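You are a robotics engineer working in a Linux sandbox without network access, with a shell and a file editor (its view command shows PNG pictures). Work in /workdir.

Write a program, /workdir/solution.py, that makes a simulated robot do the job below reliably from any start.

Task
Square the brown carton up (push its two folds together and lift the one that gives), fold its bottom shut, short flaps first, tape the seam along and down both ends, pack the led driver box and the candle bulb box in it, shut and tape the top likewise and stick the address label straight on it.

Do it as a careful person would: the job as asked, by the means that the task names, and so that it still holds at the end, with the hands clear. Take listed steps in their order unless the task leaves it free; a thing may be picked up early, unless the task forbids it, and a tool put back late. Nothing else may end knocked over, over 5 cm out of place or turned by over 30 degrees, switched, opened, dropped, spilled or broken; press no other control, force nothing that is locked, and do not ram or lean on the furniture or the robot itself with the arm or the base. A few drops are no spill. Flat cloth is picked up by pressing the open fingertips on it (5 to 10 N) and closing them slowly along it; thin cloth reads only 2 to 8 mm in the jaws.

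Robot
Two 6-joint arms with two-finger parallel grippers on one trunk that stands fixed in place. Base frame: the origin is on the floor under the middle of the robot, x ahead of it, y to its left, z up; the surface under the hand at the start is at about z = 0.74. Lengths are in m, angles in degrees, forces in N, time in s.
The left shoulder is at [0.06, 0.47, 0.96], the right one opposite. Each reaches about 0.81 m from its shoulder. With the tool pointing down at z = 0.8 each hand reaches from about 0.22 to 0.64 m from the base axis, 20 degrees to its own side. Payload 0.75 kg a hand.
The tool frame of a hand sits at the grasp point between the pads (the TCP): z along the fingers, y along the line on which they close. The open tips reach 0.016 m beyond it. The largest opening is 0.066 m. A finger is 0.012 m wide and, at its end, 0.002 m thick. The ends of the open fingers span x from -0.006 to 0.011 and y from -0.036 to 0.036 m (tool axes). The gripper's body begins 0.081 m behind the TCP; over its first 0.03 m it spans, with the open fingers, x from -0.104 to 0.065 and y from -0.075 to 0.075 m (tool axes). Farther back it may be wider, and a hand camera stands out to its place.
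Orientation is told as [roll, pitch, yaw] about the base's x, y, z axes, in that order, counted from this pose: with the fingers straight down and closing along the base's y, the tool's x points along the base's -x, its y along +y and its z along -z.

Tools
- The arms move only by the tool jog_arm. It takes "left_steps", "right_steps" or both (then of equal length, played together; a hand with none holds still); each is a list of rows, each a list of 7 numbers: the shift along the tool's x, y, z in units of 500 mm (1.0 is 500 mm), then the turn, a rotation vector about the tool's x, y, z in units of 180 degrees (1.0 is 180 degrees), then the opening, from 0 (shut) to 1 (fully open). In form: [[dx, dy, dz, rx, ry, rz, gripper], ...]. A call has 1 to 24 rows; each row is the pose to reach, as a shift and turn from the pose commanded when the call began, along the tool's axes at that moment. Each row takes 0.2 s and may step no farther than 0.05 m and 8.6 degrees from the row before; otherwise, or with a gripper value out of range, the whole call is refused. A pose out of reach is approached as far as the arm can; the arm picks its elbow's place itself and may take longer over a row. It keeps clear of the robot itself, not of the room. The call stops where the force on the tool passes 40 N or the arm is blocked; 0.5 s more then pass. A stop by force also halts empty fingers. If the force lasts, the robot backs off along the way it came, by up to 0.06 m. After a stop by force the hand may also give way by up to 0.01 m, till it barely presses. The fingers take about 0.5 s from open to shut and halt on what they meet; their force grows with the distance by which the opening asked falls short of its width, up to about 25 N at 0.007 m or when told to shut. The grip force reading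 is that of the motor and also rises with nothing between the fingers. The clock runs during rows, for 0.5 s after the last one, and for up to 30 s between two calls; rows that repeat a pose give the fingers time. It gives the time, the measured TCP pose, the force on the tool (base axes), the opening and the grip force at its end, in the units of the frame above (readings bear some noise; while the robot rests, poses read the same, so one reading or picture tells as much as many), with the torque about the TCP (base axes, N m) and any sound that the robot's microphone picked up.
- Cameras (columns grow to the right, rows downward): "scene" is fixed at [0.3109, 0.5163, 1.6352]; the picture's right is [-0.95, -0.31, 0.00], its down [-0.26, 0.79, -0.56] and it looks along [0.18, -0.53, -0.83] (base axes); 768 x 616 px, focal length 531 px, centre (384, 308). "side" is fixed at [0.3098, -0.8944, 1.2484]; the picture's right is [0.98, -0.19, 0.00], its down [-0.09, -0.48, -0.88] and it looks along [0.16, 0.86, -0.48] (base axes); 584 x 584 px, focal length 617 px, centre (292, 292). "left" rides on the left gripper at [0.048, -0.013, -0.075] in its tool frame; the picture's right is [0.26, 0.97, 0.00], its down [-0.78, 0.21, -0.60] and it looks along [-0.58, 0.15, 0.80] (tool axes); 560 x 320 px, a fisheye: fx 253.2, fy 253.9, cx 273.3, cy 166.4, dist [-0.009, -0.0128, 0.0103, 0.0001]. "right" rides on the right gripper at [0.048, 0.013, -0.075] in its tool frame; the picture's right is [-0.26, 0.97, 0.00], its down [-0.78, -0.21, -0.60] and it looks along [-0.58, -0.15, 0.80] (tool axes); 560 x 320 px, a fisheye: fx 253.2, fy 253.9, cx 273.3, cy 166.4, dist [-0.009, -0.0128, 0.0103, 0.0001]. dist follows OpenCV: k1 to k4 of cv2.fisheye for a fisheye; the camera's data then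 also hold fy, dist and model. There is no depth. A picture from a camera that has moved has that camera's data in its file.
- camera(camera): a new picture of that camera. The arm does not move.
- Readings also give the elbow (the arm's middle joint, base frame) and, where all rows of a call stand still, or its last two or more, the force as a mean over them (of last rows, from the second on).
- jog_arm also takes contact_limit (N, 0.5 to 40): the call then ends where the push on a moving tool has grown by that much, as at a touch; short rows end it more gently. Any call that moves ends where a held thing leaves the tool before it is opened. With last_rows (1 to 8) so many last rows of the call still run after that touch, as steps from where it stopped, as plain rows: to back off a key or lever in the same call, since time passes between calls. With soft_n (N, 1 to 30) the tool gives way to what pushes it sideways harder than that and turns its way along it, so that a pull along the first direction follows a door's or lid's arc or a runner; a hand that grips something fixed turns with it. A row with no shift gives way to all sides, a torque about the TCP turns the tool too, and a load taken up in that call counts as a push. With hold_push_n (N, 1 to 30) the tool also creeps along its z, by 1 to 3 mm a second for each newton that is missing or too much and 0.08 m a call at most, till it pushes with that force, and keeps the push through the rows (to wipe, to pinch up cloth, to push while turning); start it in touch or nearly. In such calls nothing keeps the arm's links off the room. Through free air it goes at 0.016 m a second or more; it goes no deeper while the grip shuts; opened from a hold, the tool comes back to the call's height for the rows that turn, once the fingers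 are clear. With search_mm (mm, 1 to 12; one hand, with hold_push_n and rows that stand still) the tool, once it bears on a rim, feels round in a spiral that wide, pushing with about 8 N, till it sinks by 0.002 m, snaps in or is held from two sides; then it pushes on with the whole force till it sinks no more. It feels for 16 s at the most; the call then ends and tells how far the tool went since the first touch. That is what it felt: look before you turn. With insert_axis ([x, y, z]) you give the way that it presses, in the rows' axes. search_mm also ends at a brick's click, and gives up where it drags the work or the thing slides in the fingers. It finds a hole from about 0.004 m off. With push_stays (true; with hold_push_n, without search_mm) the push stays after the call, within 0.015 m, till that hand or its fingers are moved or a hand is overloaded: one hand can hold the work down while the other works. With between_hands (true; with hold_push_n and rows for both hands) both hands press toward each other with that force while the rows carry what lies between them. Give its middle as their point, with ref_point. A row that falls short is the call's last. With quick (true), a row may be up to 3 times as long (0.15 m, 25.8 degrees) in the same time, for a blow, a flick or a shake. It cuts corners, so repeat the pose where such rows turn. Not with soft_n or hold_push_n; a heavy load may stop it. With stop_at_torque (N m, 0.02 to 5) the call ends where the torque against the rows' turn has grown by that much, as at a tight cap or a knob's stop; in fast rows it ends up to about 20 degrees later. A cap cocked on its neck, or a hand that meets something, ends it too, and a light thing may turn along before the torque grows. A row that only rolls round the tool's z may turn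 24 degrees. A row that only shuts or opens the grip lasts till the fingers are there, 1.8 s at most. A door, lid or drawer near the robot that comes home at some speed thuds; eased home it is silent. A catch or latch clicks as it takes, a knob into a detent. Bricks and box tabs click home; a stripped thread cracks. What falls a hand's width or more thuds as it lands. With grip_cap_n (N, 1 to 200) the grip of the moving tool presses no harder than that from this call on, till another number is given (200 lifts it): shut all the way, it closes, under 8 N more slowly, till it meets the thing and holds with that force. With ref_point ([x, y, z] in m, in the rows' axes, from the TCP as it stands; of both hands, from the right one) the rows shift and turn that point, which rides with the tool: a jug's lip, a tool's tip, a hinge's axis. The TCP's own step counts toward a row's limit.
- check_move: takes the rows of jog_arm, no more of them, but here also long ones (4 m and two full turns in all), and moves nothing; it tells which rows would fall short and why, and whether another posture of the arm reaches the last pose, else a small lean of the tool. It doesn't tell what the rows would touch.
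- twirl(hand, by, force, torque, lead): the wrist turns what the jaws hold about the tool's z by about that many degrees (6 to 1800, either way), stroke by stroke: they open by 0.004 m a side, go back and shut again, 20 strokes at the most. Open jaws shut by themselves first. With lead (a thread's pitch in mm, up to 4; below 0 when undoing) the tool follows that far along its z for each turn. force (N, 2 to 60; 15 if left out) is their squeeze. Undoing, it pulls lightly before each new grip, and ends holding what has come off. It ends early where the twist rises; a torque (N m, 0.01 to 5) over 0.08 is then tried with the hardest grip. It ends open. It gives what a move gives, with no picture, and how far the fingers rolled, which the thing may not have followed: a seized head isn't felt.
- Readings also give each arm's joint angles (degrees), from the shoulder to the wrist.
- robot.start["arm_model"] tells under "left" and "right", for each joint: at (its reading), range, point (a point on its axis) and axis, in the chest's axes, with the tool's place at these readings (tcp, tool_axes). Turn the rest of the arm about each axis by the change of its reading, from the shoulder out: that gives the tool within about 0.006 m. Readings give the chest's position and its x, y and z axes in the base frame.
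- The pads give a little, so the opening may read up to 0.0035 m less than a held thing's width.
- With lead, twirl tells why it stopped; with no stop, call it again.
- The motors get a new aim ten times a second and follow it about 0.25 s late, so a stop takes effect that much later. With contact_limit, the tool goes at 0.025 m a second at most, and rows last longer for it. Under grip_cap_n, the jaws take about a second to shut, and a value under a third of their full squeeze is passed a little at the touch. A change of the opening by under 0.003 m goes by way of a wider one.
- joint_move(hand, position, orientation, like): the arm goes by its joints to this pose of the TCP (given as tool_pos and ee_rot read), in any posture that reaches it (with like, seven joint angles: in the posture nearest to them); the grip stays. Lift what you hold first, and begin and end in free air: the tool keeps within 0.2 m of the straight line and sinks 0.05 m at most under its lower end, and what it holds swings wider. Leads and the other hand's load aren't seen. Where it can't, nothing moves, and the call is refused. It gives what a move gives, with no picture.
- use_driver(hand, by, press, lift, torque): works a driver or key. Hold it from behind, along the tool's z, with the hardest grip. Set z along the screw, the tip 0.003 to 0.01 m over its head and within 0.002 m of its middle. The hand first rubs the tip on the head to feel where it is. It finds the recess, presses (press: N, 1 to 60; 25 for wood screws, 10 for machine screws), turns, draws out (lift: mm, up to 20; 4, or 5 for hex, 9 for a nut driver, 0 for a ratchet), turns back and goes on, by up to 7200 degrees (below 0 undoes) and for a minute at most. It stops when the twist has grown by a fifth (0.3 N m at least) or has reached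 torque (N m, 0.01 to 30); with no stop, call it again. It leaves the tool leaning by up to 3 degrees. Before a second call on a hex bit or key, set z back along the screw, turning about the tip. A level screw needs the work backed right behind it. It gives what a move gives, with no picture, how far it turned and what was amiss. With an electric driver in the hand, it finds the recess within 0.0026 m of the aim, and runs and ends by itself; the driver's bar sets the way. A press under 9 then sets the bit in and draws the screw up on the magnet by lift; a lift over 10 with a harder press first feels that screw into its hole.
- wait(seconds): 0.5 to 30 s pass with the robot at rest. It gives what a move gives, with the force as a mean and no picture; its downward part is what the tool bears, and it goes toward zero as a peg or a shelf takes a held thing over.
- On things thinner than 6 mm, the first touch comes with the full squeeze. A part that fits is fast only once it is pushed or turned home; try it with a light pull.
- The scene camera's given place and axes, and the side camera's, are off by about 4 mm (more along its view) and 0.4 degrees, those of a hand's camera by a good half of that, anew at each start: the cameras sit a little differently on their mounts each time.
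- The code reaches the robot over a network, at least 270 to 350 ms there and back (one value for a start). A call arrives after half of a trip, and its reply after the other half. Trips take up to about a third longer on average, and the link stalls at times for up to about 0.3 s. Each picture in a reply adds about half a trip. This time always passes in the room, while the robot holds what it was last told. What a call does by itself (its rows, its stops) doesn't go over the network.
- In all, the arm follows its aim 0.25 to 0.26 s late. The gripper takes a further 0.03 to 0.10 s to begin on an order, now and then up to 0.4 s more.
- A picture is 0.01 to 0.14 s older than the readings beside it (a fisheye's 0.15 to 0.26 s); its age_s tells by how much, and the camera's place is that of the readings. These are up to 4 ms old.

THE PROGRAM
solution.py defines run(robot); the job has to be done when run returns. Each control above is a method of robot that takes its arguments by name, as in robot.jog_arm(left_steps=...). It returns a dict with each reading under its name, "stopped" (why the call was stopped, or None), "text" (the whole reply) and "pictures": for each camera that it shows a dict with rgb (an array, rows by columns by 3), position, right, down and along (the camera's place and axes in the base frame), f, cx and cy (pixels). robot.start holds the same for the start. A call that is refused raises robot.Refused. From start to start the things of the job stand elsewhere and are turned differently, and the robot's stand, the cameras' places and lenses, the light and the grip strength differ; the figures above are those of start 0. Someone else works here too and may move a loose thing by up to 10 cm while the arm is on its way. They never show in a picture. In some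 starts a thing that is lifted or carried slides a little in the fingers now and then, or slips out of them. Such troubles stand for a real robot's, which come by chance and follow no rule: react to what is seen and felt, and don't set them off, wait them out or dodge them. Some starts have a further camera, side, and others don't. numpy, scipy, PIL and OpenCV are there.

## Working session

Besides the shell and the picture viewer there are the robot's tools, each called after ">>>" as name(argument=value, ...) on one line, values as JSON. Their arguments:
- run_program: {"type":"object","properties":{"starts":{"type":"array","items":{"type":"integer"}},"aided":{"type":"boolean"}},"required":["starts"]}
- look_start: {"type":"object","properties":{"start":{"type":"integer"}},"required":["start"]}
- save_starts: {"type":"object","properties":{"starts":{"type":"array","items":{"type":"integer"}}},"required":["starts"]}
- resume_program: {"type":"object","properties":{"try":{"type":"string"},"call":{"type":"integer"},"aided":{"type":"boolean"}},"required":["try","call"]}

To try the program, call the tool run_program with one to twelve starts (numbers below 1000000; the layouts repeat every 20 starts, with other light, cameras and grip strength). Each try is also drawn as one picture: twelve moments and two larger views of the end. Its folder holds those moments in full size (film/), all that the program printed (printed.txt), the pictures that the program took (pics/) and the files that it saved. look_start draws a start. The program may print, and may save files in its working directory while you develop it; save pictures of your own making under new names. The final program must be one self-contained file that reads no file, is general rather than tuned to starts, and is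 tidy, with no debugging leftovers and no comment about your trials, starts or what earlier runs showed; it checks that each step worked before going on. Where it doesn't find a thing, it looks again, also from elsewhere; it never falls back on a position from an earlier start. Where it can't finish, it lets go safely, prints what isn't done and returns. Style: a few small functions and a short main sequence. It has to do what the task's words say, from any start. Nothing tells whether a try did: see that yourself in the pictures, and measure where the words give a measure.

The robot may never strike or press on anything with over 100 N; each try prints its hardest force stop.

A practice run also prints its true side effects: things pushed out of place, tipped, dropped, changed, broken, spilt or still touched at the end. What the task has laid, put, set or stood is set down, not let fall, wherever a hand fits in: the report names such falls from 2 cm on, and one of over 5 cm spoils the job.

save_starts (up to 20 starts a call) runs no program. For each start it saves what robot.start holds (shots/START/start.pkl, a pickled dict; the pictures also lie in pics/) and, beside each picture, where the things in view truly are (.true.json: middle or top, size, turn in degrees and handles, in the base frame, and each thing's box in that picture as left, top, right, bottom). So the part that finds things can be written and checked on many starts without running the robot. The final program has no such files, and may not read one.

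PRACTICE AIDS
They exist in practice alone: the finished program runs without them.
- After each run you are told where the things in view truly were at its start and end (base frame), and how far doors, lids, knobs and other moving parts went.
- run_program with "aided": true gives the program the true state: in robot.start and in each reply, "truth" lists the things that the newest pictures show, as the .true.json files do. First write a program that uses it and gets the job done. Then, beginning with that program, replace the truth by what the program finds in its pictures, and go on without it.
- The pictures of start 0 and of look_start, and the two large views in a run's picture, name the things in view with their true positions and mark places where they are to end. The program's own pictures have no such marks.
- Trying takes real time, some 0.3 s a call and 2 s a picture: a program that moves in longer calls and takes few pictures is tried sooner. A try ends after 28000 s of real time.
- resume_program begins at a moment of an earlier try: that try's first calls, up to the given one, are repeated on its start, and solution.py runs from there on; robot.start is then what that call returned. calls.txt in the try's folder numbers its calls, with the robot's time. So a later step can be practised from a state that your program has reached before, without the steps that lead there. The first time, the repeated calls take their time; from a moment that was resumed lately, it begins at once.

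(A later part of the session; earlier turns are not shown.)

```bash
cd /workdir && cat src/e_pack.py src/f_label.py; cat dev.py; cat tl.sh
```

```text
# ---------------------------------------------------------------- turning over and packing

BOX_GRIP = 12


def turn_over(rig):
    """Lifts the carton by its long walls and stands it on its taped bottom."""
    carton = find_carton(rig, INVERTED, 90, 90)
    place, u = work_place(rig)
    centre, start, end = carton.centre - 0.0505 * Z, -left_of(carton.u), -left_of(u)
    first = lambda height, half, pitch, force: clamp(centre + height * Z, start, half, -pitch, 198, force)
    last = lambda height, half, pitch, force: clamp(place + height * Z, end, half, pitch, 18, force)
    carry = [first(0.07, 0.074, 5, 9)]
    carry += [clamp(place + 0.2 * Z, end, 0.074, 0, roll, 9) for roll in range(168, 17, -30)]
    carry += [last(0.13, 0.074, 20, 9), last(0.07, 0.074, 38, 9)]
    rig.approach_both(first(0.1, 0.12, 18, 0), first(0, 0.105, 18, 0), then=carry)
    rig.both(first(0, 0.074, 18, 9), step=0.01, hold=2)
    rig.both(*carry, step=0.02, turn=5)
    rig.both(last(0.052, 0.074, 38, 9), step=0.006, hold=1)
    rig.both(last(0.056, 0.1, 38, 0), step=0.01)
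    rig.both(last(0.1, 0.13, 30, 0), last(0.24, 0.16, 30, 0))


def inside_long(carton, s, angle, gap=0.004, press=1.0):
    """Shut fingers on the inner face of the long flap on its side s, which is bent out by that angle."""
    inward = s * left_of(carton.u)
    up, push = Z * cos(angle) - inward * sin(angle), -inward * cos(angle) - Z * sin(angle)
    axes = facing(inward, 60) if s < 0 else lean(inward, 30, -inward)
    return Aim(carton.centre - 0.07 * inward + 0.052 * up - gap * push, axes, 0,
               press * 0.12 * (0.42 * angle + 5) * push)


def spread_longs(rig):
    """Bends both long flaps outward to make room for the hand."""
    carton = find_carton(rig, UPRIGHT, 0, 0)
    ready = pair(lambda s: inside_long(carton, s, 0, 0.024, 0))
    bend = [pair(lambda s: inside_long(carton, s, a)) for a in range(10, 71, 15)]
    rig.approach_both(raised_pair(ready, 0.07), ready, then=bend)
    rig.both(*bend, step=0.012, hold=1)
    rig.both(pair(lambda s: inside_long(carton, s, 30, 0.015, 0)), raised_pair(ready, 0.07))


def box_aim(arm, box):
    """The open hand round the long sides of a box."""
    aims = [within_reach(arm, Aim(at_height(box.centre, TABLE + 0.018), facing(s * box.u, 90), 1)) for s in (1, -1)]
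    return min(aims, key=lambda aim: abs(arm.postures(aim.tip, aim.axes)[0][5] + 60))


def pick_box(rig, shape, box, height):
    """Lifts a box so high with the right hand; returns the aim at which it was gripped."""
    arm, grasp = rig.right, box_aim(rig.right, box)
    back = lambda by: grasp._replace(tip=grasp.tip - by * grasp.axes[:, 2])
    rig.approach(arm, raised(back(0.06), 0.1), back(0.06), hold=1)
    grasp = grasp._replace(tip=at_height(confirm(rig, arm, shape, box).centre, grasp.tip[2]))
    rig.go(arm, back(0.035), grasp, step=0.012, hold=1, contact_limit=25)
    rig.go(arm, Aim(grip=0), hold=5, grip_cap_n=BOX_GRIP)
    if not 0.034 < arm.width < 0.058:
        raise Trouble(f"the {shape.name} is not in the jaws")
    arm.load = NONE, 1.5
    rig.shift(arm, height * Z)
    return grasp._replace(grip=0)


def set_down(rig, aim):
    """Sets the box in the right hand on the table."""
    rig.approach(rig.right, raised(aim, 0.11), raised(aim, 0.02))
    rig.go(rig.right, aim, step=0.008, hold=1)
    let_go(rig, rig.right)


def parking_place(rig, other):
    """A place for a box on the right, clear of the work and of the other box."""
    line = lambda centre, u: centre + np.linspace(-0.05, 0.05, 5)[:, None] * u
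    places = [vec(max(rig.edge + 0.05, 0.32) + x, y, other.centre[2]) for y in (-0.385, -0.46, -0.55) for x in (0, 0.045, 0.095)]
    gap = lambda place: np.linalg.norm(line(place, Y)[:, None] - line(*other), axis=2).min()
    return max(places, key=lambda place: min(gap(place), 0.088))


def park_box(rig, shape):
    """Moves a box aside if it lies where the hands will work on the carton."""
    other = find_box(rig, *[box for box in BOXES if box is not shape])
    box = find_box(rig, shape)
    if box.centre[1] + 0.068 * abs(box.u[1]) + 0.025 * abs(box.u[0]) < -0.28:
        return
    grasp, goal = pick_box(rig, shape, box, 0.11), box_aim(rig.right, Thing(parking_place(rig, other), Y))
    set_down(rig, Aim(goal.tip, rot(Z, yaw_of(goal.axes[:, 1]) - yaw_of(grasp.axes[:, 1])) @ grasp.axes, 0))
    rig.places[shape.name] = goal.tip


def let_go(rig, arm):
    arm.load = NONE, 0.0
    rig.go(arm, Aim(grip=0.9), hold=2, grip_cap_n=200)
    rig.shift(arm, 0.07 * Z, step=0.015)
    rig.shift(arm, 0.11 * Z)


def lower_box(rig, carton, side):
    """Sets the box in the right hand down in the carton, against its far end and on one side."""
    arm, u = rig.right, carton.u
    spot = at_height(carton.centre + side * 0.034 * left_of(u), TABLE + 0.039)
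    axes = rot(u, side * 13) @ facing(u, 90)
    over, *down = [within_reach(arm, Aim(spot + along * u + height * Z, axes, 0))
                   for along, height in ((0.01, 0.2), (0.01, 0.09), (0.015, 0.03), (0.03, 0.012), (0.03, 0))]
    rig.swing({arm: [over, *down]})
    rig.go(arm, *down, step=0.012, hold=1)
    let_go(rig, arm)


def pack_box(rig, shape, side):
    """Puts a box in the carton, on its left (1) or its right side (-1)."""
    carton = find_carton(rig, UPRIGHT, 0, -35)
    pick_box(rig, shape, find_box(rig, shape), 0.23)
    lower_box(rig, carton, side)


def move_carton(rig, carton, place, u):
    """Takes the standing carton by its long walls to a place on the table, its seam along u."""
    hold = lambda spot, axis, up, half, force: clamp(at_height(spot, carton.centre[2] - 0.035 + up), -left_of(axis),
                                                     half, -29, 192, force)
    carry = [hold(carton.centre, carton.u, 0.008, 0.074, 9), hold(place, u, 0.008, 0.074, 9), hold(place, u, 0, 0.074, 9)]
    rig.approach_both(hold(carton.centre, carton.u, 0.13, 0.12, 0), hold(carton.centre, carton.u, 0, 0.1, 0), then=carry)
    rig.both(hold(carton.centre, carton.u, 0, 0.074, 9), step=0.01, hold=2)
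    rig.both(*carry, step=0.012, turn=3, hold=1)
    rig.both(hold(place, u, 0, 0.1, 0), step=0.01)
    rig.both(hold(place, u, 0.15, 0.13, 0))


def turn_for_taping(rig):
    """Moves the carton to where the gun reaches all of it and keeps off the label."""
    place, u = taping_place(rig)
    if norm(at_height(find_label(rig).centre, TABLE) - place - 0.14 * u) < 0.11:
        place, u = place + vec(-0.005, 0.05, 0), rot(Z, 5) @ u
    move_carton(rig, find_carton(rig, UPRIGHT, 92, 48), place, u)


def on_far_short(carton, angle, out=0.006, press=1.0):
    """The right hand's shut fingers on the far short flap, ever nearer its hinge, so as to weigh the carton down."""
    u, radius = carton.u, np.interp(angle, [30, 100], [0.05, 0.026])
    up, push = Z * cos(angle) - u * sin(angle), -u * cos(angle) - Z * sin(angle)
    return Aim(carton.centre + 0.102 * u - 0.0037 * Z + radius * up - out * push,
               rot(u, 12) @ facing(-u, np.interp(angle, [0, 90], [85, 65])), 0,
               press * 0.0068 * (0.42 * angle + 5) / radius * push)


def fold_top_shorts(rig, carton):
    """Folds the short flaps in. The near one is creased; the boxes hinder that at the far one, which stays held."""
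    aside = carton._replace(centre=carton.centre - 0.022 * left_of(carton.u))
    ready = straddle(aside, -1, -0.04, 0.048, 25), on_far_short(aside, 0, 0.035, 0)
    rig.approach_both(raised_pair(ready, 0.06), ready)
    rig.both(*[(on_short(aside, -1, a), on_far_short(aside, a)) for a in range(0, 91, 15)], step=0.012)
    rig.both((deep(aside, -1, 1, -2 * carton.u - 3.5 * Z), on_far_short(aside, 102, 0.003)), step=0.008, hold=1)
    rig.go(rig.left, deep(aside, -1, 0), hold=3)
    if not 0.002 < rig.left.width < 0.012:
        raise Trouble("the near short flap is not pinched")
    rig.go(rig.left, deep(aside, -1), hold=1)
    rig.go(rig.left, straddle(aside, -1, 0.025, 0.01, 0), step=0.015)
    rig.shift(rig.left, 0.085 * Z)


def gather_longs(rig, carton):
    """Bends the spread long flaps back up, both at once, so that the carton stays where it is."""
    ready = pair(lambda s: on_long(carton, s, -35, 0.025, 0))
    over = [raised(aim, 0.08)._replace(grip=0.7) for aim in pair(lambda s: on_long(carton, s, -35, 0.04, 0))]
    bend = [pair(lambda s: on_long(carton, s, a, radius=0.06)) for a in (-30, -15, 0, 15)]
    rig.approach_both(over, ready, then=bend)
    rig.both(*bend, step=0.012, hold=1)
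    rig.both(pair(lambda s: on_long(carton, s, -15, 0.025, 0)), over)


def fold_long(rig, arm, carton):
    """Folds the long flap on that hand's side and stays on it; sliding toward the hinge keeps the carton down."""
    s = -arm.side
    ready = on_long(carton, s, -20, 0.03, 0, 0.062)
    rig.approach(arm, raised(ready, 0.08), ready)
    rig.go(arm, *[on_long(carton, s, a, radius=np.interp(a, (-15, 60), (0.063, 0.044))) for a in range(-15, 91, 15)],
           step=0.012)
    rig.go(arm, Aim(force=-12 * Z))


def fold_top(rig):
    """Folds the top flaps, the short ones first, and creases them so that they stay half shut."""
    gather_longs(rig, find_carton(rig, UPRIGHT, 0, -35))
    carton = find_carton(rig, UPRIGHT, 0, -12)
    near, far = [carton._replace(centre=carton.centre + along * carton.u) for along in (-0.035, 0.02)]
    fold_top_shorts(rig, carton)
    fold_long(rig, rig.left, near)
    rig.shift(rig.right, 0.1 * Z - 0.02 * left_of(carton.u))
    fold_long(rig, rig.right, far)
    rig.both((on_long(near, -1, 40, 0.015, 0), on_long(far, 1, 40, 0.015, 0)),
             raised_pair((on_long(near, -1, 0, 0.025, 0), on_long(far, 1, 0, 0.025, 0)), 0.06))


# ---------------------------------------------------------------- labelling

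def pinch(toward, pitch):
    """Hand axes with one finger above the other, pitched below a level direction, the camera on the left."""
    return lean(toward, 90 - pitch, Z)


def take_label(rig):
    """Peels the label off the feeder by the end that stands out; returns its angle to the fingers."""
    arm, label = rig.right, find_label(rig)
    along = left_of(label.u)
    toward = heading(np.clip(yaw_of(along), -14, 40))
    grasp = Aim(label.centre - 0.044 * along - 0.003 * Z, pinch(toward, 24), 0.45)
    back = grasp._replace(tip=grasp.tip - 0.035 * toward)
    rig.approach(arm, raised(back, 0.1), back)
    rig.go(arm, grasp, step=0.01, hold=1)
    rig.go(arm, Aim(grip=0), hold=3)
    if arm.width > 0.003:
        raise Trouble("the jaws caught the feeder")
    peel = ((0, 0.013, 30), (0.004, 0.028, 35), (0.01, 0.048, 35), (0.008, 0.073, 30), (-0.03, 0.13, 20))
    rig.go(arm, *[Aim(grasp.tip + on * along + up * Z, pinch(toward, pitch)) for on, up, pitch in peel], step=0.008)
    return yaw_of(along) - yaw_of(toward)


def dab(carton, along, grip, force=0.0, up=0.0):
    """The left fingertips on the carton's top, so far along the seam and astride it."""
    return Aim(carton.centre + along * carton.u + (0.005 + up) * Z, lean(-carton.u, 12, left_of(carton.u)), grip, -force * Z)


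def lay_label(rig, carton, angle):
    """Lays the label on the carton from its far end, and presses it down."""
    u, top = carton.u, carton.centre + 0.0037 * Z
    toward = rot(Z, -angle) @ u
    swing = lambda slope: Aim(top + 0.057 * u + 0.101 * (Z * sin(slope) - u * cos(slope)),
                              pinch(toward, np.interp(slope, [4, 35], [24, 20])), 0)
    rig.approach(rig.right, raised(swing(35), 0.07), raised(swing(35), 0.02), then=[swing(4)])
    rig.go(rig.right, *map(swing, (35, 25, 15, 8, 4)), step=0.005, hold=1)
    rig.approach(rig.left, dab(carton, 0.015, 0.6, up=0.08), dab(carton, 0.015, 0.6, up=0.01))
    rig.go(rig.left, dab(carton, 0.015, 0.6, 8), hold=1)
    rig.go(rig.right, Aim(rig.right.aim().tip + 0.003 * Z, grip=0.1), hold=2)
    rig.shift(rig.right, -0.04 * toward + 0.002 * Z, step=0.006)
    rig.shift(rig.right, -0.04 * toward + 0.08 * Z - 0.08 * left_of(u))
    for along, grip in product((0.045, 0.015, -0.015, -0.045), (0.85, 0.3)):
        rig.go(rig.left, Aim(rig.left.aim().tip + 0.012 * Z, force=NONE), dab(carton, along, grip, up=0.012), hold=1)
        rig.go(rig.left, dab(carton, along, grip, 8), hold=1)
    rig.shift(rig.left, 0.1 * Z)


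def turn_for_label(rig):
    move_carton(rig, find_carton(rig, UPRIGHT, 90, 90), vec(work_place(rig)[0][0], 0.12, TABLE), heading(22))


def stick_label(rig):
    """Takes the label from the feeder to the carton's top."""
    carton = find_carton(rig, UPRIGHT, 90, 90)
    lay_label(rig, carton, take_label(rig))
"""development harness: logging, state pickles, truth stubs"""
import sys,os,glob,pickle,traceback,json,time
import numpy as np
np.set_printoptions(precision=4,suppress=True,linewidth=170)
def load(parts=None):
    import types
    m=types.ModuleType('prog'); sys.modules['prog']=m
    for f in sorted(glob.glob('/workdir/src/*.py')): exec(compile(open(f).read(),os.path.basename(f),'exec'),m.__dict__)
    return m
P=load(); from prog import *
OFFS={10:{'left':vec(0.1,0.2,-0.8,-1.0,2.0,-3.4),'right':vec(0.6,0.5,-0.3,-2.4,0.2,-0.5)},
      11:{'left':vec(1.6,0.1,-0.2,-3.4,-0.7,2.6),'right':vec(-0.9,0.2,-0.3,2.2,1.1,0.4)}}
mm=lambda v:'['+' '.join('%d'%round(x*1000) for x in v)+']'
def note(rig,r):
    rig.tr={t['name']:t for t in r.get('truth',[])}; rig.truth.update(rig.tr); rig.last={k:v for k,v in r.items() if k not in('pictures','truth')} if 'left_ee_rot' in r else rig.last
def save(rig):
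    r=rig.robot; rig.robot=None; pickle.dump(rig,open(f'state_{rig.n}.pkl','wb')); rig.robot=r
_call=Rig.call
def call(rig,name,**k):
    if rig.n>rig.saved: pass
    r=_call(rig,name,**k); rig.n+=1; note(rig,r)
    if r.get('stopped'): print('  STOPPED',rig.n,name,r['stopped'][:130])
    if name=='joint_move': print('  anchor',rig.n,k['hand'])
    for l in r['text'].split('\n'):
        if not l.startswith(('time','left_','right_','chest','taken','stops so far','stopped in','left joints allow','right joints allow')): print('  >>',rig.n,l[:170])
    return r
Rig.call=call
def saving(f):
    def g(rig,*a,**k):
        try: return f(rig,*a,**k)
        finally:
            save(rig)
            if VERBOSE[0] and f.__name__=='play': report(rig,([s.name for s in traceback.extract_stack() if s.filename[1]=='_' and s.name not in('move','go','both','shift','approach','approach_both','attempt')]or[''])[-1][:11])
    return g
VERBOSE=[0]
Rig.play=saving(Rig.play); Rig.anchor=saving(Rig.anchor)
def true_hold(rig):
    g=rig.tr.get('blue tape gun')
    if not g: return
    p,R=rig.right.measured(); c=R.T@(vec(*g['centre'])-p); d=c-R.T@(vec(*g['handles'][0])-p)
    piv=np.degrees(np.arctan2(d[0],d[2])); pry=np.degrees(np.arcsin(-d[1]/norm(d)))-10.8
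    G=(rot(Z,-pry)@facing(X,piv)).T
    return -G.T@c,piv,pry,R@G,p+R@(c+G@ROLLER)
def rel(rig,p):
    if not hasattr(rig,'ref'): return p
    e,w=rig.ref; return vec((p-e)@w,(p-e)@left_of(w),(p-e)[2])
def report(rig,tag=''):
    s=f'[{rig.n}] {tag}'
    for a in rig.arms[rig.right.load[1]>0:]:
        p,R=a.measured(); t=f" {a.name[0].upper()}{mm(p)} e{mm(p-a.aim().tip)}"+(' w%.1f'%(a.width*1e3) if a.grip==0 and a.width>0.001 else '')
        if t!=rig.shown.get(a.name): s+=t
        rig.shown[a.name]=t
    T=rig.tr; c=T.get('brown carton')
    t=(f" c{mm(c['centre'])} y{c.get('yaw',999):.0f} t{c.get('tilt')}" if c else '')+' '+' '.join(''.join(w[0] for w in k.split()[2:4])+'%.0f'%v['now'] for k,v in sorted(T.items()) if 'now' in v and 'carton' in k and abs(v['now'])>2 and 'back wall' not in k and 'right wall' not in k)
    if t!=rig.shown.get('c'): s+=t
    rig.shown['c']=t
    if rig.right.load[1] and true_hold(rig):
        tip,piv,pry,G,ro=true_hold(rig)
        s+=f" piv{piv:.0f} pry{pry:.1f} al{-np.degrees(np.arctan2(G[2,0],G[2,1])):.0f} roller{mm(rel(rig,ro))} tip{mm(tip)}"
    print(s)
def held_report(rig,tag=''):
    if HELD[0] and tag.startswith(HELD[0]) and tag[0]!='h' and 'rgb' in (p:=rig.call('camera',camera='right')['pictures']['right']) and true_hold(rig):
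        pickle.dump(dict(pic=p,hold=true_hold(rig),reading=rig.right.reading,width=rig.right.width),open(f'held_{rig.n}.pkl','wb'))
    if VERBOSE[0] or HELD[0] and tag.startswith(HELD[0]): report(rig,tag)
HELD=[0]
P.report=held_report
def start(robot,state=None,offs=None,edge=0.25):
    sys.stdout=open('log.txt','w',buffering=1)
    if state: rig=pickle.load(open(state,'rb')); rig.robot=robot
    else:
        rig=Rig(robot); rig.n=0; rig.saved=0; rig.truth={}; rig.shown={}; 
        if offs:
            for a in rig.arms: a.errors[:6]=OFFS[offs][a.name]; a.restart()
    note(rig,robot.start); return rig
# ---- truth
def t_theta(T):
    for k in('left','right'):
        if f'brown carton {k} wall' in T: return T[f'brown carton {k} wall']['now']
    return 180-T['brown carton back wall']['now']
def flat_of(T):
    c=T['brown carton inside']; u=heading(c['yaw']); return Thing(at_height(c.get('centre') or c['top'],TABLE)+0.0445*left_of(u)+0.07*u,u)
def t_flat(rig):
    return flat_of(rig.truth)
def t_tube(rig):
    c=rig.truth['brown carton']; return Tube(at_height(c['centre'],TABLE),heading(c['yaw']),t_theta(rig.tr))
def t_carton(rig,height):
    T=rig.truth; end='bottom' if height>0.88 else 'top'; F={k:T[f'brown carton {k} {end} flap'] for k in('left','right','front','back')}
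    p={k:vec(*f['pivot']) for k,f in F.items()}; c=np.mean(list(p.values()),0); u=unit(at_height(np.cross(p['front']-p['back'],Z),0))
    a=vec(*F['front']['axis']); u=unit(at_height(p['left']-p['right'],0)); u=u*np.sign(u@vec(1,-1,0))
    sh=sorted(('left','right'),key=lambda k:p[k]@u); lo=sorted(('front','back'),key=lambda k:-p[k]@left_of(u))
    return Carton(at_height(c,height),u,t_theta(T)-90,vec(*[F[k]['now'] for k in sh]),vec(*[F[k]['now'] for k in lo]))
def t_thing(rig,name):
    t=rig.truth[name]; return Thing(vec(*t['centre']),heading(t['yaw']))
# ---- logging of the real perception
_photo=P.photograph
def photograph(rig,arm):
    p=_photo(rig,arm); save(rig); return p
P.photograph=photograph
def truth_pose(rig,shape,n):
    T=rig.truth
    if shape is FLAT: t=flat_of(T); return vec(*t.centre[:2]*1e3,yaw_of(t.u))
    if shape.name=='carton' and n==4: c=T['brown carton']; return vec(*vec(*c['centre'][:2])*1e3,c['yaw'],t_theta(T))
    if shape.name=='carton':
        h=INVERTED if len(shape.parts(*shape.angles)['card'])==8 else UPRIGHT; t=t_carton(rig,h); return vec(*t.centre[:2]*1e3,yaw_of(t.u),t.skew,*t.shorts,*t.longs)
    t=T[{'tape gun':'blue tape gun'}.get(shape.name,shape.name)]; return vec(*vec(*t['centre'][:2])*1e3,t['yaw'])
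def compare(rig,shape,pose):
    try: t=truth_pose(rig,shape,len(pose))
    except Exception: return 'at %s'%pose.round().astype(int).tolist()
    e=pose[:3]-t[:3]; e[2]=wrap(e[2],180); return 'true %s err %s'%(t.round().astype(int).tolist(),e.round().astype(int).tolist())+(' ang %s'%pose[3:].round().astype(int).tolist() if len(pose)>3 else '')
RIG=[None]
_rec=P.recognise
def recognise(pictures,shape):
    pose,fit=_rec(pictures,shape)
    if RIG[0]: print(f'[{RIG[0].n}] see {shape.name[:6]} fit {fit:.2f}',compare(RIG[0],shape,pose))
    return pose,fit
P.recognise=recognise
_ref=P.refine
def refine(pictures,shape,pose,*a):
    pose,fit=_ref(pictures,shape,pose,*a); who=sys._getframe(1).f_code.co_name
    if RIG[0] and (who=='confirm' or who=='calibrate' and len(a[1])==4): print(f'[{RIG[0].n}] {who} fit {fit:.2f}',compare(RIG[0],shape,pose))
    return pose,fit
P.refine=refine
def steps(rig,first=0,last=99,tries=True):
    RIG[0]=rig
    for i,s in list(enumerate(P.STEPS))[first:last+1]:
        print(f'[{rig.n}] == {i} {s[0]}  t={rig.last.get("time",0):.0f}'); save(rig)
        if not P.attempt(rig,*s): print('FAILED',s[0]); return
    rest(rig,*rig.arms); print('DONE t=%.0f'%rig.last['time'])
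def resume(robot,*runs):
    """the state of one of the runs that fits the moment resumed from"""
    t=robot.start['time']; q=vec(*robot.start.get('right_joint angles',[0]*7)); best=[]
    for r in runs:
        for d in glob.glob(f'/workdir/runs/{r}*'):
            for l in open(d+'/calls.txt'):
                w=l.split(); f=f'{d}/state_{w[0]}.pkl'
                if w[0].isdigit() and abs(float(w[1])-t)<1.5 and os.path.exists(f): best.append((norm(vec(*pickle.load(open(f,'rb')).last['right_joint angles'])-q)+abs(float(w[1])-t),f))
    rig=start(robot,min(best)[1]); print('from',min(best)); RIG[0]=rig; return rig
#!/bin/bash
# tl.sh run from-step lines : compact taping log
R=$(ls -d runs/$1* | tail -1); echo $R; awk -v s="== ${2:-0} " 'index($0,s){p=1} p' $R/log.txt | grep -v '  anchor' | sed 's/ c\[.*piv/ piv/; s/ R\[[^]]*\]//; s/the commanded pose.*//; s/ true / T/; s/, /,/g; s/0\.0/./g; s/  >> [0-9]* heard://; s/roller/ro/' | cut -c1-150 | head -${3:-60}
```

>>> run_program(starts=[7,3,15,18,1,12], aided=true)

```text
start 7: the program ran to its end; ended at 1550 s after 571 calls; force stops 0; side effects: none; picture: runs/087_start7/film.png
truly, at the start (base frame, m): brown carton middle [0.469, 0.086, 0.742], turned 64.0 degrees; led driver box middle [0.358, -0.269, 0.76], turned -91.0 degrees; brown carton inside top [0.509, 0.067, 0.813], turned 64.0 degrees; candle bulb box middle [0.304, -0.112, 0.76], turned 104.0 degrees; address label middle [0.614, -0.154, 0.815], turned -95.0 degrees; brown carton left top flap middle [0.382, 0.096, 0.748], turned to 0.0 degrees (shut 90.0, open 0.0); brown carton front top flap middle [0.392, 0.124, 0.742], turned to 0.0 degrees (shut 90.0, open 0.0); brown carton left wall middle [0.456, 0.059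, 0.748], turned to 2.0 degrees (shut 90.0, open 0.0); brown carton back top flap middle [0.454, 0.25, 0.751], turned to 0.0 degrees (shut 90.0, open 0.0); brown carton left bottom flap middle [0.53, 0.023, 0.748], turned to 0.0 degrees (shut 90.0, open 0.0); brown carton front bottom flap middle [0.547, 0.048, 0.742], turned to 0.0 degrees (shut 90.0, open 0.0); brown carton back wall middle [0.531, 0.212, 0.751], turned to 178.0 degrees (shut 90.0, open 0.0); brown carton right top flap middle [0.471, 0.275, 0.744], turned to -0.0 degrees (shut 90.0, open 0.0); brown carton right wall middle [0.545, 0.239, 0.744], turned to 2.0 degrees (shut 90.0, open 0.0); label feeder middle [0.64, -0.156, 0.777], turned -95.0 degrees; brown carton back bottom flap middle [0.609, 0.174, 0.751], turned to 0.0 degrees (shut 90.0, open 0.0)
truly, at the end (base frame, m): brown carton middle [0.377, 0.053, 0.792], turned -159.0 degrees; led driver box middle [0.391, 0.088, 0.767], turned 21.0 degrees; brown carton inside top [0.351, 0.12, 0.748], turned -159.0 degrees; candle bulb box middle [0.363, 0.156, 0.767], turned -156.0 degrees; address label middle [0.348, 0.112, 0.845], turned -69.0 degrees; brown carton back top flap middle [0.332, 0.151, 0.843], turned to 90.2 degrees (shut 90.0, open 0.0); brown carton back wall middle [0.319, 0.185, 0.792], turned to 92.8 degrees (shut 90.0, open 0.0); brown carton left top flap middle [0.41, 0.141, 0.839], turned to 89.9 degrees (shut 90.0, open 0.0); red banana plug middle [0.519, -0.561, 0.746], turned 0.0 degrees; brown carton right top flap middle [0.286, 0.096, 0.837], turned to 93.2 degrees (shut 90.0, open 0.0); brown carton left wall middle [0.443, 0.156, 0.792], turned to 87.2 degrees (shut 90.0, open 0.0); red banana plug middle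 [0.561, -0.561, 0.746], turned 0.0 degrees; brown carton front top flap middle [0.364, 0.086, 0.843], turned to 90.3 degrees (shut 90.0, open 0.0); brown carton back bottom flap middle [0.332, 0.151, 0.742], turned to 90.0 degrees (shut 90.0, open 0.0); brown carton left bottom flap middle [0.41, 0.141, 0.746], turned to 89.8 degrees (shut 90.0, open 0.0)
truly, parts that move: brown carton left top flap turns from 90 (shut) to 0 (open) degrees: 0 at the start, 0 to 97.2 on the way, 89.9 at the end; brown carton front top flap turns from 90 (shut) to 0 (open) degrees: 0 at the start, -67.9 to 90.4 on the way, 90.3 at the end; brown carton left wall turns from 90 (shut) to 0 (open) degrees: 2 at the start, 2 to 135 on the way, 87.2 at the end; brown carton back top flap turns from 90 (shut) to 0 (open) degrees: 0 at the start, -70.7 to 90.4 on the way, 90.2 at the end; brown carton left bottom flap turns from 90 (shut) to 0 (open) degrees: 0 at the start, 0 to 172 on the way, 89.8 at the end; brown carton front bottom flap turns from 90 (shut) to 0 (open) degrees: 0 at the start, -4.8 to 91 on the way, 90 at the end; brown carton back wall turns from 90 (shut) to 0 (open) degrees: 178 at the start, 45 to 178 on the way, 92.8 at the end; brown carton right top flap turns from 90 (shut) to 0 (open) degrees: -0 at the start, -0 to 172 on the way, 93.2 at the end

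start 3: the program ran to its end; ended at 1361 s after 530 calls; force stops 0; side effects: none; picture: runs/087_start3/film.png
truly, at the start (base frame, m): led driver box middle [0.353, -0.243, 0.76], turned 100.0 degrees; brown carton inside top [0.486, 0.002, 0.813], turned 173.0 degrees; candle bulb box middle [0.475, -0.274, 0.76], turned -54.0 degrees; address label middle [0.6, -0.233, 0.815], turned -93.0 degrees; label feeder middle [0.626, -0.234, 0.777], turned -93.0 degrees; brown carton back wall middle [0.342, -0.026, 0.751], turned to 178.0 degrees (shut 90.0, open 0.0); brown carton back bottom flap middle [0.352, 0.06, 0.751], turned to 0.0 degrees (shut 90.0, open 0.0); brown carton front top flap middle [0.471, -0.128, 0.742], turned to 0.0 degrees (shut 90.0, open 0.0); brown carton left top flap middle [0.501, -0.127, 0.748], turned to 0.0 degrees (shut 90.0, open 0.0); blue tape gun middle [0.615, -0.45, 0.769], turned -1.0 degrees; brown carton back top flap middle [0.332, -0.112, 0.751], turned to 0.0 degrees (shut 90.0, open 0.0); brown carton right top flap middle [0.302, -0.104, 0.744], turned to -0.0 degrees (shut 90.0, open 0.0); red banana plug middle [0.519, -0.561, 0.746], turned 0.0 degrees; red banana plug middle [0.561, -0.561, 0.746], turned 0.0 degrees; brown carton front bottom flap middle [0.49, 0.044, 0.742], turned to 0.0 degrees (shut 90.0, open 0.0); brown carton left wall middle [0.51, -0.045, 0.748], turned to 2.0 degrees (shut 90.0, open 0.0)
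truly, at the end (base frame, m): brown carton middle [0.38, 0.057, 0.792], turned -159.0 degrees; led driver box middle [0.389, 0.098, 0.767], turned -159.0 degrees; brown carton inside top [0.355, 0.124, 0.748], turned -159.0 degrees; candle bulb box middle [0.365, 0.166, 0.767], turned 20.0 degrees; address label middle [0.346, 0.121, 0.845], turned -69.0 degrees; brown carton back top flap middle [0.336, 0.156, 0.843], turned to 90.2 degrees (shut 90.0, open 0.0); brown carton back wall middle [0.324, 0.189, 0.792], turned to 92.8 degrees (shut 90.0, open 0.0); brown carton left top flap middle [0.414, 0.145, 0.839], turned to 89.9 degrees (shut 90.0, open 0.0); red banana plug middle [0.519, -0.561, 0.746], turned 0.0 degrees; brown carton right top flap middle [0.289, 0.101, 0.836], turned to 95.5 degrees (shut 90.0, open 0.0); red banana plug middle [0.561, -0.561, 0.746], turned 0.0 degrees; brown carton left wall middle [0.447, 0.159, 0.792], turned to 87.2 degrees (shut 90.0, open 0.0); brown carton front top flap middle [0.368, 0.09, 0.843], turned to 90.2 degrees (shut 90.0, open 0.0); brown carton back bottom flap middle [0.336, 0.156, 0.742], turned to 90.0 degrees (shut 90.0, open 0.0)
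truly, parts that move: brown carton back wall turns from 90 (shut) to 0 (open) degrees: 178 at the start, 45 to 178 on the way, 92.8 at the end; brown carton back bottom flap turns from 90 (shut) to 0 (open) degrees: 0 at the start, 0 to 90.7 on the way, 90 at the end; brown carton front top flap turns from 90 (shut) to 0 (open) degrees: 0 at the start, -69.3 to 90.4 on the way, 90.2 at the end; brown carton left top flap turns from 90 (shut) to 0 (open) degrees: 0 at the start, 0 to 99.1 on the way, 89.9 at the end; brown carton back top flap turns from 90 (shut) to 0 (open) degrees: 0 at the start, -72.8 to 90.5 on the way, 90.2 at the end; brown carton right top flap turns from 90 (shut) to 0 (open) degrees: -0 at the start, -0 to 172 on the way, 95.5 at the end; brown carton front bottom flap turns from 90 (shut) to 0 (open) degrees: 0 at the start, -6.7 to 91 on the way, 90 at the end; brown carton left wall turns from 90 (shut) to 0 (open) degrees: 2 at the start, 2 to 135 on the way, 87.2 at the end

start 15: the program ran to its end; ended at 1573 s after 575 calls; force stops 0; side effects: none; picture: runs/087_start15/film.png
truly, at the start (base frame, m): brown carton middle [0.422, 0.268, 0.742], turned -73.0 degrees; led driver box middle [0.325, -0.247, 0.76], turned -173.0 degrees; brown carton inside top [0.379, 0.255, 0.813], turned -73.0 degrees; candle bulb box middle [0.383, -0.1, 0.76], turned 92.0 degrees; address label middle [0.532, -0.101, 0.815], turned -124.0 degrees; brown carton front bottom flap middle [0.339, 0.243, 0.742], turned to 0.0 degrees (shut 90.0, open 0.0); brown carton back bottom flap middle [0.38, 0.109, 0.751], turned to 0.0 degrees (shut 90.0, open 0.0); brown carton left bottom flap middle [0.334, 0.273, 0.748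], turned to 0.0 degrees (shut 90.0, open 0.0); brown carton back wall middle [0.463, 0.135, 0.751], turned to 178.0 degrees (shut 90.0, open 0.0); brown carton left wall middle [0.413, 0.297, 0.748], turned to 2.0 degrees (shut 90.0, open 0.0); label feeder middle [0.554, -0.115, 0.777], turned -124.0 degrees; brown carton left top flap middle [0.491, 0.321, 0.748], turned to 0.0 degrees (shut 90.0, open 0.0); brown carton front top flap middle [0.504, 0.294, 0.742], turned to 0.0 degrees (shut 90.0, open 0.0); brown carton back top flap middle [0.545, 0.16, 0.751], turned to 0.0 degrees (shut 90.0, open 0.0); carton leaflet middle [0.758, 0.161, 0.873], turned -92.0 degrees
truly, at the end (base frame, m): brown carton middle [0.382, 0.058, 0.792], turned -158.0 degrees; led driver box middle [0.394, 0.095, 0.767], turned 22.0 degrees; brown carton inside top [0.355, 0.125, 0.748], turned -158.0 degrees; candle bulb box middle [0.365, 0.16, 0.767], turned -158.0 degrees; address label middle [0.355, 0.124, 0.845], turned -65.0 degrees; brown carton back top flap middle [0.336, 0.156, 0.843], turned to 90.2 degrees (shut 90.0, open 0.0); brown carton back wall middle [0.323, 0.189, 0.792], turned to 92.8 degrees (shut 90.0, open 0.0); red banana plug middle [0.519, -0.461, 0.746], turned 0.0 degrees; brown carton left top flap middle [0.414, 0.147, 0.839], turned to 89.9 degrees (shut 90.0, open 0.0); red banana plug middle [0.561, -0.461, 0.746], turned 0.0 degrees; red patch lead middle [0.54, -0.573, 0.742]; brown carton right top flap middle [0.29, 0.101, 0.836], turned to 95.8 degrees (shut 90.0, open 0.0); brown carton left wall middle [0.447, 0.161, 0.792], turned to 87.2 degrees (shut 90.0, open 0.0); brown carton front top flap middle [0.369, 0.091, 0.843], turned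 to 90.2 degrees (shut 90.0, open 0.0); brown carton back bottom flap middle [0.336, 0.156, 0.742], turned to 90.0 degrees (shut 90.0, open 0.0)
truly, parts that move: brown carton front bottom flap turns from 90 (shut) to 0 (open) degrees: 0 at the start, -4.2 to 91 on the way, 90 at the end; brown carton back bottom flap turns from 90 (shut) to 0 (open) degrees: 0 at the start, 0 to 90.8 on the way, 90 at the end; brown carton left bottom flap turns from 90 (shut) to 0 (open) degrees: 0 at the start, 0 to 172 on the way, 89.9 at the end; brown carton back wall turns from 90 (shut) to 0 (open) degrees: 178 at the start, 45 to 178 on the way, 92.8 at the end; brown carton left wall turns from 90 (shut) to 0 (open) degrees: 2 at the start, 2 to 135 on the way, 87.2 at the end; brown carton left top flap turns from 90 (shut) to 0 (open) degrees: 0 at the start, 0 to 99.5 on the way, 89.9 at the end; brown carton front top flap turns from 90 (shut) to 0 (open) degrees: 0 at the start, -70.8 to 90.4 on the way, 90.2 at the end; brown carton back top flap turns from 90 (shut) to 0 (open) degrees: 0 at the start, -71.2 to 90.5 on the way, 90.2 at the end

start 18: the program ran to its end; ended at 1029 s after 403 calls; force stops 0; side effects: none; picture: runs/087_start18/film.png
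truly, at the start (base frame, m): brown carton middle [0.45, 0.244, 0.742], turned -7.0 degrees; led driver box middle [0.357, -0.018, 0.76], turned 88.0 degrees; brown carton inside top [0.445, 0.2, 0.813], turned -7.0 degrees; candle bulb box middle [0.353, -0.181, 0.76], turned 110.0 degrees; address label middle [0.556, -0.091, 0.815], turned -66.0 degrees; brown carton left wall middle [0.42, 0.248, 0.748], turned to 2.0 degrees (shut 90.0, open 0.0); brown carton left top flap middle [0.43, 0.33, 0.748], turned to 0.0 degrees (shut 90.0, open 0.0); brown carton front top flap middle [0.46, 0.33, 0.742], turned to 0.0 degrees (shut 90.0, open 0.0); brown carton left bottom flap middle [0.41, 0.166, 0.748], turned to 0.0 degrees (shut 90.0, open 0.0); brown carton front bottom flap middle [0.439, 0.159, 0.742], turned to 0.0 degrees (shut 90.0, open 0.0); brown carton back wall middle [0.589, 0.227, 0.751], turned to 178.0 degrees (shut 90.0, open 0.0); brown carton back top flap middle [0.599, 0.313, 0.751], turned to 0.0 degrees (shut 90.0, open 0.0); brown carton back bottom flap middle [0.578, 0.142, 0.751], turned to 0.0 degrees (shut 90.0, open 0.0); brown carton right top flap middle [0.629, 0.305, 0.744], turned to -0.0 degrees (shut 90.0, open 0.0); brown carton right bottom flap middle [0.609, 0.142, 0.744], turned to -0.0 degrees (shut 90.0, open 0.0); label feeder middle [0.58, -0.081, 0.777], turned -66.0 degrees
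truly, at the end (base frame, m): brown carton middle [0.317, -0.098, 0.861], turned -24.0 degrees; led driver box middle [0.322, -0.387, 0.76], turned 90.0 degrees; brown carton inside top [0.345, -0.032, 0.906], turned -24.0 degrees; candle bulb box middle [0.417, -0.387, 0.76], turned 90.0 degrees; address label middle [0.556, -0.091, 0.815], turned -66.0 degrees; brown carton back bottom flap middle [0.366, -0.002, 0.912], turned to 90.9 degrees (shut 90.0, open 0.0); brown carton back wall middle [0.38, 0.031, 0.861], turned to 92.9 degrees (shut 90.0, open 0.0); brown carton right bottom flap middle [0.411, -0.06, 0.897], turned to 108.7 degrees (shut 90.0, open 0.0); brown carton left bottom flap middle [0.285, -0.008, 0.897], turned to 108.8 degrees (shut 90.0, open 0.0); brown carton front bottom flap middle [0.331, -0.066, 0.912], turned to 90.9 degrees (shut 90.0, open 0.0); brown carton right wall middle [0.442, -0.075, 0.861], turned to 87.1 degrees (shut 90.0, open 0.0); brown carton left wall middle [0.255, 0.007, 0.861], turned to 87.1 degrees (shut 90.0, open 0.0); brown carton back top flap middle [0.38, 0.03, 0.775], turned to 0.6 degrees (shut 90.0, open 0.0); blue tape gun middle [0.78, -0.319, 0.769], turned 22.0 degrees; red banana plug middle [0.561, -0.461, 0.746], turned 0.0 degrees; brown carton right top flap middle [0.441, -0.074, 0.779], turned to 0.9 degrees (shut 90.0, open 0.0)
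truly, parts that move: brown carton left wall turns from 90 (shut) to 0 (open) degrees: 2 at the start, 2 to 135 on the way, 87.1 at the end; brown carton left top flap turns from 90 (shut) to 0 (open) degrees: 0 at the start, 0 to 0 on the way, 0 at the end; brown carton front top flap turns from 90 (shut) to 0 (open) degrees: 0 at the start, -2.5 to 4.8 on the way, 1.9 at the end; brown carton left bottom flap turns from 90 (shut) to 0 (open) degrees: 0 at the start, 0 to 172 on the way, 108.8 at the end; brown carton front bottom flap turns from 90 (shut) to 0 (open) degrees: 0 at the start, -6.7 to 91 on the way, 90.9 at the end; brown carton back wall turns from 90 (shut) to 0 (open) degrees: 178 at the start, 45 to 178 on the way, 92.9 at the end; brown carton back top flap turns from 90 (shut) to 0 (open) degrees: 0 at the start, -2 to 4.8 on the way, 0.6 at the end; brown carton back bottom flap turns from 90 (shut) to 0 (open) degrees: 0 at the start, 0 to 91 on the way, 90.9 at the end

start 1: the program ran to its end; ended at 1532 s after 574 calls; force stops 0; side effects: none; picture: runs/087_start1/film.png
truly, at the start (base frame, m): brown carton middle [0.372, 0.15, 0.742], turned 44.0 degrees; led driver box middle [0.319, -0.298, 0.76], turned -125.0 degrees; brown carton inside top [0.403, 0.118, 0.813], turned 44.0 degrees; candle bulb box middle [0.474, -0.255, 0.76], turned 111.0 degrees; address label middle [0.612, -0.301, 0.815], turned -93.0 degrees; brown carton left bottom flap middle [0.408, 0.07, 0.748], turned to 0.0 degrees (shut 90.0, open 0.0); brown carton left wall middle [0.351, 0.129, 0.748], turned to 2.0 degrees (shut 90.0, open 0.0); brown carton front bottom flap middle [0.432, 0.088, 0.742], turned to 0.0 degrees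 (shut 90.0, open 0.0); brown carton left top flap middle [0.293, 0.189, 0.748], turned to 0.0 degrees (shut 90.0, open 0.0); brown carton front top flap middle [0.313, 0.213, 0.742], turned to 0.0 degrees (shut 90.0, open 0.0); brown carton back bottom flap middle [0.533, 0.185, 0.751], turned to 0.0 degrees (shut 90.0, open 0.0); brown carton back wall middle [0.473, 0.247, 0.751], turned to 178.0 degrees (shut 90.0, open 0.0); brown carton back top flap middle [0.413, 0.309, 0.751], turned to 0.0 degrees (shut 90.0, open 0.0)
truly, at the end (base frame, m): brown carton middle [0.377, 0.055, 0.792], turned -160.0 degrees; led driver box middle [0.392, 0.096, 0.767], turned 23.0 degrees; brown carton inside top [0.352, 0.122, 0.748], turned -160.0 degrees; candle bulb box middle [0.365, 0.164, 0.767], turned -158.0 degrees; address label middle [0.352, 0.116, 0.845], turned -70.0 degrees; brown carton back top flap middle [0.333, 0.154, 0.843], turned to 90.3 degrees (shut 90.0, open 0.0); brown carton back wall middle [0.32, 0.187, 0.792], turned to 92.8 degrees (shut 90.0, open 0.0); red banana plug middle [0.469, -0.611, 0.746], turned 0.0 degrees; brown carton left top flap middle [0.411, 0.143, 0.839], turned to 89.9 degrees (shut 90.0, open 0.0); red banana plug middle [0.511, -0.611, 0.746], turned 0.0 degrees; brown carton right top flap middle [0.286, 0.099, 0.836], turned to 94.9 degrees (shut 90.0, open 0.0); brown carton left wall middle [0.444, 0.157, 0.792], turned to 87.2 degrees (shut 90.0, open 0.0); brown carton front top flap middle [0.364, 0.088, 0.843], turned to 90.3 degrees (shut 90.0, open 0.0); brown carton back bottom flap middle [0.333, 0.154, 0.742], turned to 90.0 degrees (shut 90.0, open 0.0)
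truly, parts that move: brown carton left bottom flap turns from 90 (shut) to 0 (open) degrees: 0 at the start, 0 to 172 on the way, 89.8 at the end; brown carton left wall turns from 90 (shut) to 0 (open) degrees: 2 at the start, 2 to 135 on the way, 87.2 at the end; brown carton front bottom flap turns from 90 (shut) to 0 (open) degrees: 0 at the start, -2.7 to 90.7 on the way, 90 at the end; brown carton left top flap turns from 90 (shut) to 0 (open) degrees: 0 at the start, 0 to 100.1 on the way, 89.9 at the end; brown carton front top flap turns from 90 (shut) to 0 (open) degrees: 0 at the start, -68.3 to 90.4 on the way, 90.3 at the end; brown carton back bottom flap turns from 90 (shut) to 0 (open) degrees: 0 at the start, 0 to 90.6 on the way, 90 at the end; brown carton back wall turns from 90 (shut) to 0 (open) degrees: 178 at the start, 45 to 178 on the way, 92.8 at the end; brown carton back top flap turns from 90 (shut) to 0 (open) degrees: 0 at the start, -72.9 to 90.5 on the way, 90.3 at the end

start 12: the program ran to its end; ended at 982 s after 353 calls; force stops 0; side effects: none; picture: runs/087_start12/film.png
truly, at the start (base frame, m): brown carton middle [0.481, 0.231, 0.742], turned 110.0 degrees; led driver box middle [0.354, -0.21, 0.76], turned 61.0 degrees; brown carton inside top [0.523, 0.247, 0.813], turned 110.0 degrees; candle bulb box middle [0.464, -0.198, 0.76], turned -86.0 degrees; address label middle [0.663, -0.159, 0.815], turned -88.0 degrees; brown carton left top flap middle [0.414, 0.174, 0.748], turned to 0.0 degrees (shut 90.0, open 0.0); brown carton front top flap middle [0.4, 0.201, 0.742], turned to 0.0 degrees (shut 90.0, open 0.0); brown carton back top flap middle [0.352, 0.332, 0.751], turned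 to 0.0 degrees (shut 90.0, open 0.0); brown carton left wall middle [0.492, 0.203, 0.748], turned to 2.0 degrees (shut 90.0, open 0.0); brown carton right top flap middle [0.345, 0.362, 0.744], turned to -0.0 degrees (shut 90.0, open 0.0); brown carton back wall middle [0.432, 0.362, 0.751], turned to 178.0 degrees (shut 90.0, open 0.0); brown carton right wall middle [0.422, 0.391, 0.744], turned to 2.0 degrees (shut 90.0, open 0.0); brown carton left bottom flap middle [0.569, 0.232, 0.748], turned to 0.0 degrees (shut 90.0, open 0.0); brown carton front bottom flap middle [0.562, 0.261, 0.742], turned to 0.0 degrees (shut 90.0, open 0.0); brown carton back bottom flap middle [0.513, 0.392, 0.751], turned to 0.0 degrees (shut 90.0, open 0.0); brown carton right bottom flap middle [0.499, 0.419, 0.744], turned to -0.0 degrees (shut 90.0, open 0.0)
truly, at the end (base frame, m): brown carton middle [0.394, 0.059, 0.742], turned -88.0 degrees; led driver box middle [0.345, -0.383, 0.76], turned 90.0 degrees; brown carton inside top [0.35, 0.058, 0.813], turned -88.0 degrees; candle bulb box middle [0.44, -0.386, 0.76], turned -89.0 degrees; address label middle [0.663, -0.159, 0.815], turned -88.0 degrees; brown carton back bottom flap middle [0.31, -0.001, 0.873], turned to 0.0 degrees (shut 90.0, open 0.0); brown carton back wall middle [0.396, 0.002, 0.873], turned to 114.3 degrees (shut 90.0, open 0.0); brown carton back top flap middle [0.483, 0.005, 0.873], turned to 0.0 degrees (shut 90.0, open 0.0); brown carton right bottom flap middle [0.317, -0.074, 0.807], turned to -0.0 degrees (shut 90.0, open 0.0); brown carton right wall middle [0.399, -0.071, 0.807], turned to 65.7 degrees (shut 90.0, open 0.0); brown carton right top flap middle [0.481, -0.068, 0.807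], turned to -0.0 degrees (shut 90.0, open 0.0)
truly, parts that move: brown carton left top flap turns from 90 (shut) to 0 (open) degrees: 0 at the start, 0 to 0.4 on the way, 0.2 at the end; brown carton front top flap turns from 90 (shut) to 0 (open) degrees: 0 at the start, 0 to 0.2 on the way, 0.1 at the end; brown carton back top flap turns from 90 (shut) to 0 (open) degrees: 0 at the start, 0 to 0 on the way, 0 at the end; brown carton left wall turns from 90 (shut) to 0 (open) degrees: 2 at the start, 2 to 135 on the way, 65.7 at the end; brown carton right top flap turns from 90 (shut) to 0 (open) degrees: -0 at the start, -0 to -0 on the way, -0 at the end; brown carton back wall turns from 90 (shut) to 0 (open) degrees: 178 at the start, 45 to 178 on the way, 114.3 at the end; brown carton right wall turns from 90 (shut) to 0 (open) degrees: 2 at the start, 2 to 135 on the way, 65.7 at the end; brown carton left bottom flap turns from 90 (shut) to 0 (open) degrees: 0 at the start, 0 to 0 on the way, 0 at the end
```

```bash
cd /workdir; for s in 7 3 15 18 1 12; do echo "--- $s"; grep -v '  anchor' runs/087_start$s/log.txt | grep -E '==|: |FAILED|DONE|STOPPED|Error' | grep -v '>>' | cut -c1-110 | tr '\n' '|' | sed 's/== //g' | cut -c1-1300; echo; done
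```

```text
--- 7
[0] 0 look over the table  t=0|[42] 1 make room at the led driver box  t=118|[59] 2 make room at the candle bulb box  t=167|[78] 3 bring the carton between the hands  t=218|[141] 4 look at it closely  t=395|[167] 5 square it up  t=474|[212] 6 stand it bottom up  t=591|[222] 7 fold the short bottom flaps  t=616|[234] 8 fold the long bottom flaps  t=642|[242] 9 tape the bottom  t=667|[324] 10 turn the carton over  t=869|[339] 11 spread the top flaps  t=919|[348] 12 pack the led driver box  t=944|[367] 13 pack the candle bulb box  t=1002|[386] 14 fold the top flaps  t=1058|[420] 15 turn the carton for taping  t=1152|[434] 16 tape the top  t=1191|[513] 17 turn the carton toward the label  t=1385|[525] 18 stick the label on  t=1424|DONE t=1550|

--- 3
[0] 0 look over the table  t=0|[39] 1 make room at the led driver box  t=101|[56] 2 make room at the candle bulb box  t=146|[74] 3 bring the carton between the hands  t=191|[107] 4 look at it closely  t=286|[133] 5 square it up  t=363|[168] 6 stand it bottom up  t=443|[178] 7 fold the short bottom flaps  t=466|[190] 8 fold the long bottom flaps  t=492|[199] 9 tape the bottom  t=520|[274] 10 turn the carton over  t=696|[289] 11 spread the top flaps  t=744|[298] 12 pack the led driver box  t=768|[317] 13 pack the candle bulb box  t=823|[336] 14 fold the top flaps  t=878|[368] 15 turn the carton for taping  t=960|[382] 16 tape the top  t=997|[458] 17 turn the carton toward the label  t=1172|turn the carton toward the label: the right hand fell short|[484] 18 stick the label on  t=1238|DONE t=1361|

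--- 15
[0] 0 look over the table  t=0|[41] 1 make room at the led driver box  t=111|make room at the led driver box: the led driver box has moved|[62] 2 make room at the candle bulb box  t=175|[79] 3 bring the carton between the hands  t=219|[111] 4 look at it closely  t=305|[137] 5 square it up  t=385|[172] 6 stand it bottom up  t=470|[182] 7 fold the short bottom flaps  t=494|[194] 8 fold the long bottom flaps  t=522|[203] 9 tape the bottom  t=552|  STOPPED 222 jog_arm stopped in row 12 (right hand): the held thing left the tool; the commanded pose is now |tape the bottom: the right hand fell short|[315] 10 turn the carton over  t=847|[330] 11 spread the top flaps  t=896|[339] 12 pack the led driver box  t=922|[358] 13 pack the candle bulb box  t=978|[377] 14 fold the top flaps  t=1035|[409] 15 turn the carton for taping  t=1123|[423] 16 tape the top  t=1162|tape the top: the right hand cannot reach there|[520] 17 turn the carton toward the label  t=1417|[532] 18 stick the label on  t=1456|DONE t=1572|

--- 18
[0] 0 look over the table  t=0|[40] 1 make room at the led driver box  t=104|[57] 2 make room at the candle bulb box  t=152|make room at the candle bulb box: the candle bulb box has moved|[90] 3 bring the carton between the hands  t=236|[128] 4 look at it closely  t=338|[154] 5 square it up  t=415|[189] 6 stand it bottom up  t=497|[199] 7 fold the short bottom flaps  t=520|[211] 8 fold the long bottom flaps  t=546|[220] 9 tape the bottom  t=574|tape the bottom: the tape has torn off on the top|tape the bottom: the tape has torn off on the top|tape the bottom: the tape has torn off on the top|FAILED tape the bottom|

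--- 1
[0] 0 look over the table  t=0|[41] 1 make room at the led driver box  t=111|[58] 2 make room at the candle bulb box  t=155|[76] 3 bring the carton between the hands  t=201|[124] 4 look at it closely  t=338|[150] 5 square it up  t=418|[210] 6 stand it bottom up  t=577|[220] 7 fold the short bottom flaps  t=601|fold the short bottom flaps: the left hand cannot reach there|[244] 8 fold the long bottom flaps  t=647|[255] 9 tape the bottom  t=676|[330] 10 turn the carton over  t=859|[345] 11 spread the top flaps  t=909|[354] 12 pack the led driver box  t=935|[373] 13 pack the candle bulb box  t=991|[392] 14 fold the top flaps  t=1047|[426] 15 turn the carton for taping  t=1142|[440] 16 tape the top  t=1180|[516] 17 turn the carton toward the label  t=1366|[528] 18 stick the label on  t=1405|DONE t=1532|

--- 12
[0] 0 look over the table  t=0|[40] 1 make room at the led driver box  t=103|[57] 2 make room at the candle bulb box  t=149|[75] 3 bring the carton between the hands  t=195|[147] 4 look at it closely  t=399|[173] 5 square it up  t=479|[235] 6 stand it bottom up  t=645|[257] 7 fold the short bottom flaps  t=715|fold the short bottom flaps: the carton is not to be seen as it should be|fold the short bottom flaps: the carton is not to be seen as it should be|fold the short bottom flaps: the carton is not to be seen as it should be|FAILED fold the short bottom flaps|
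```

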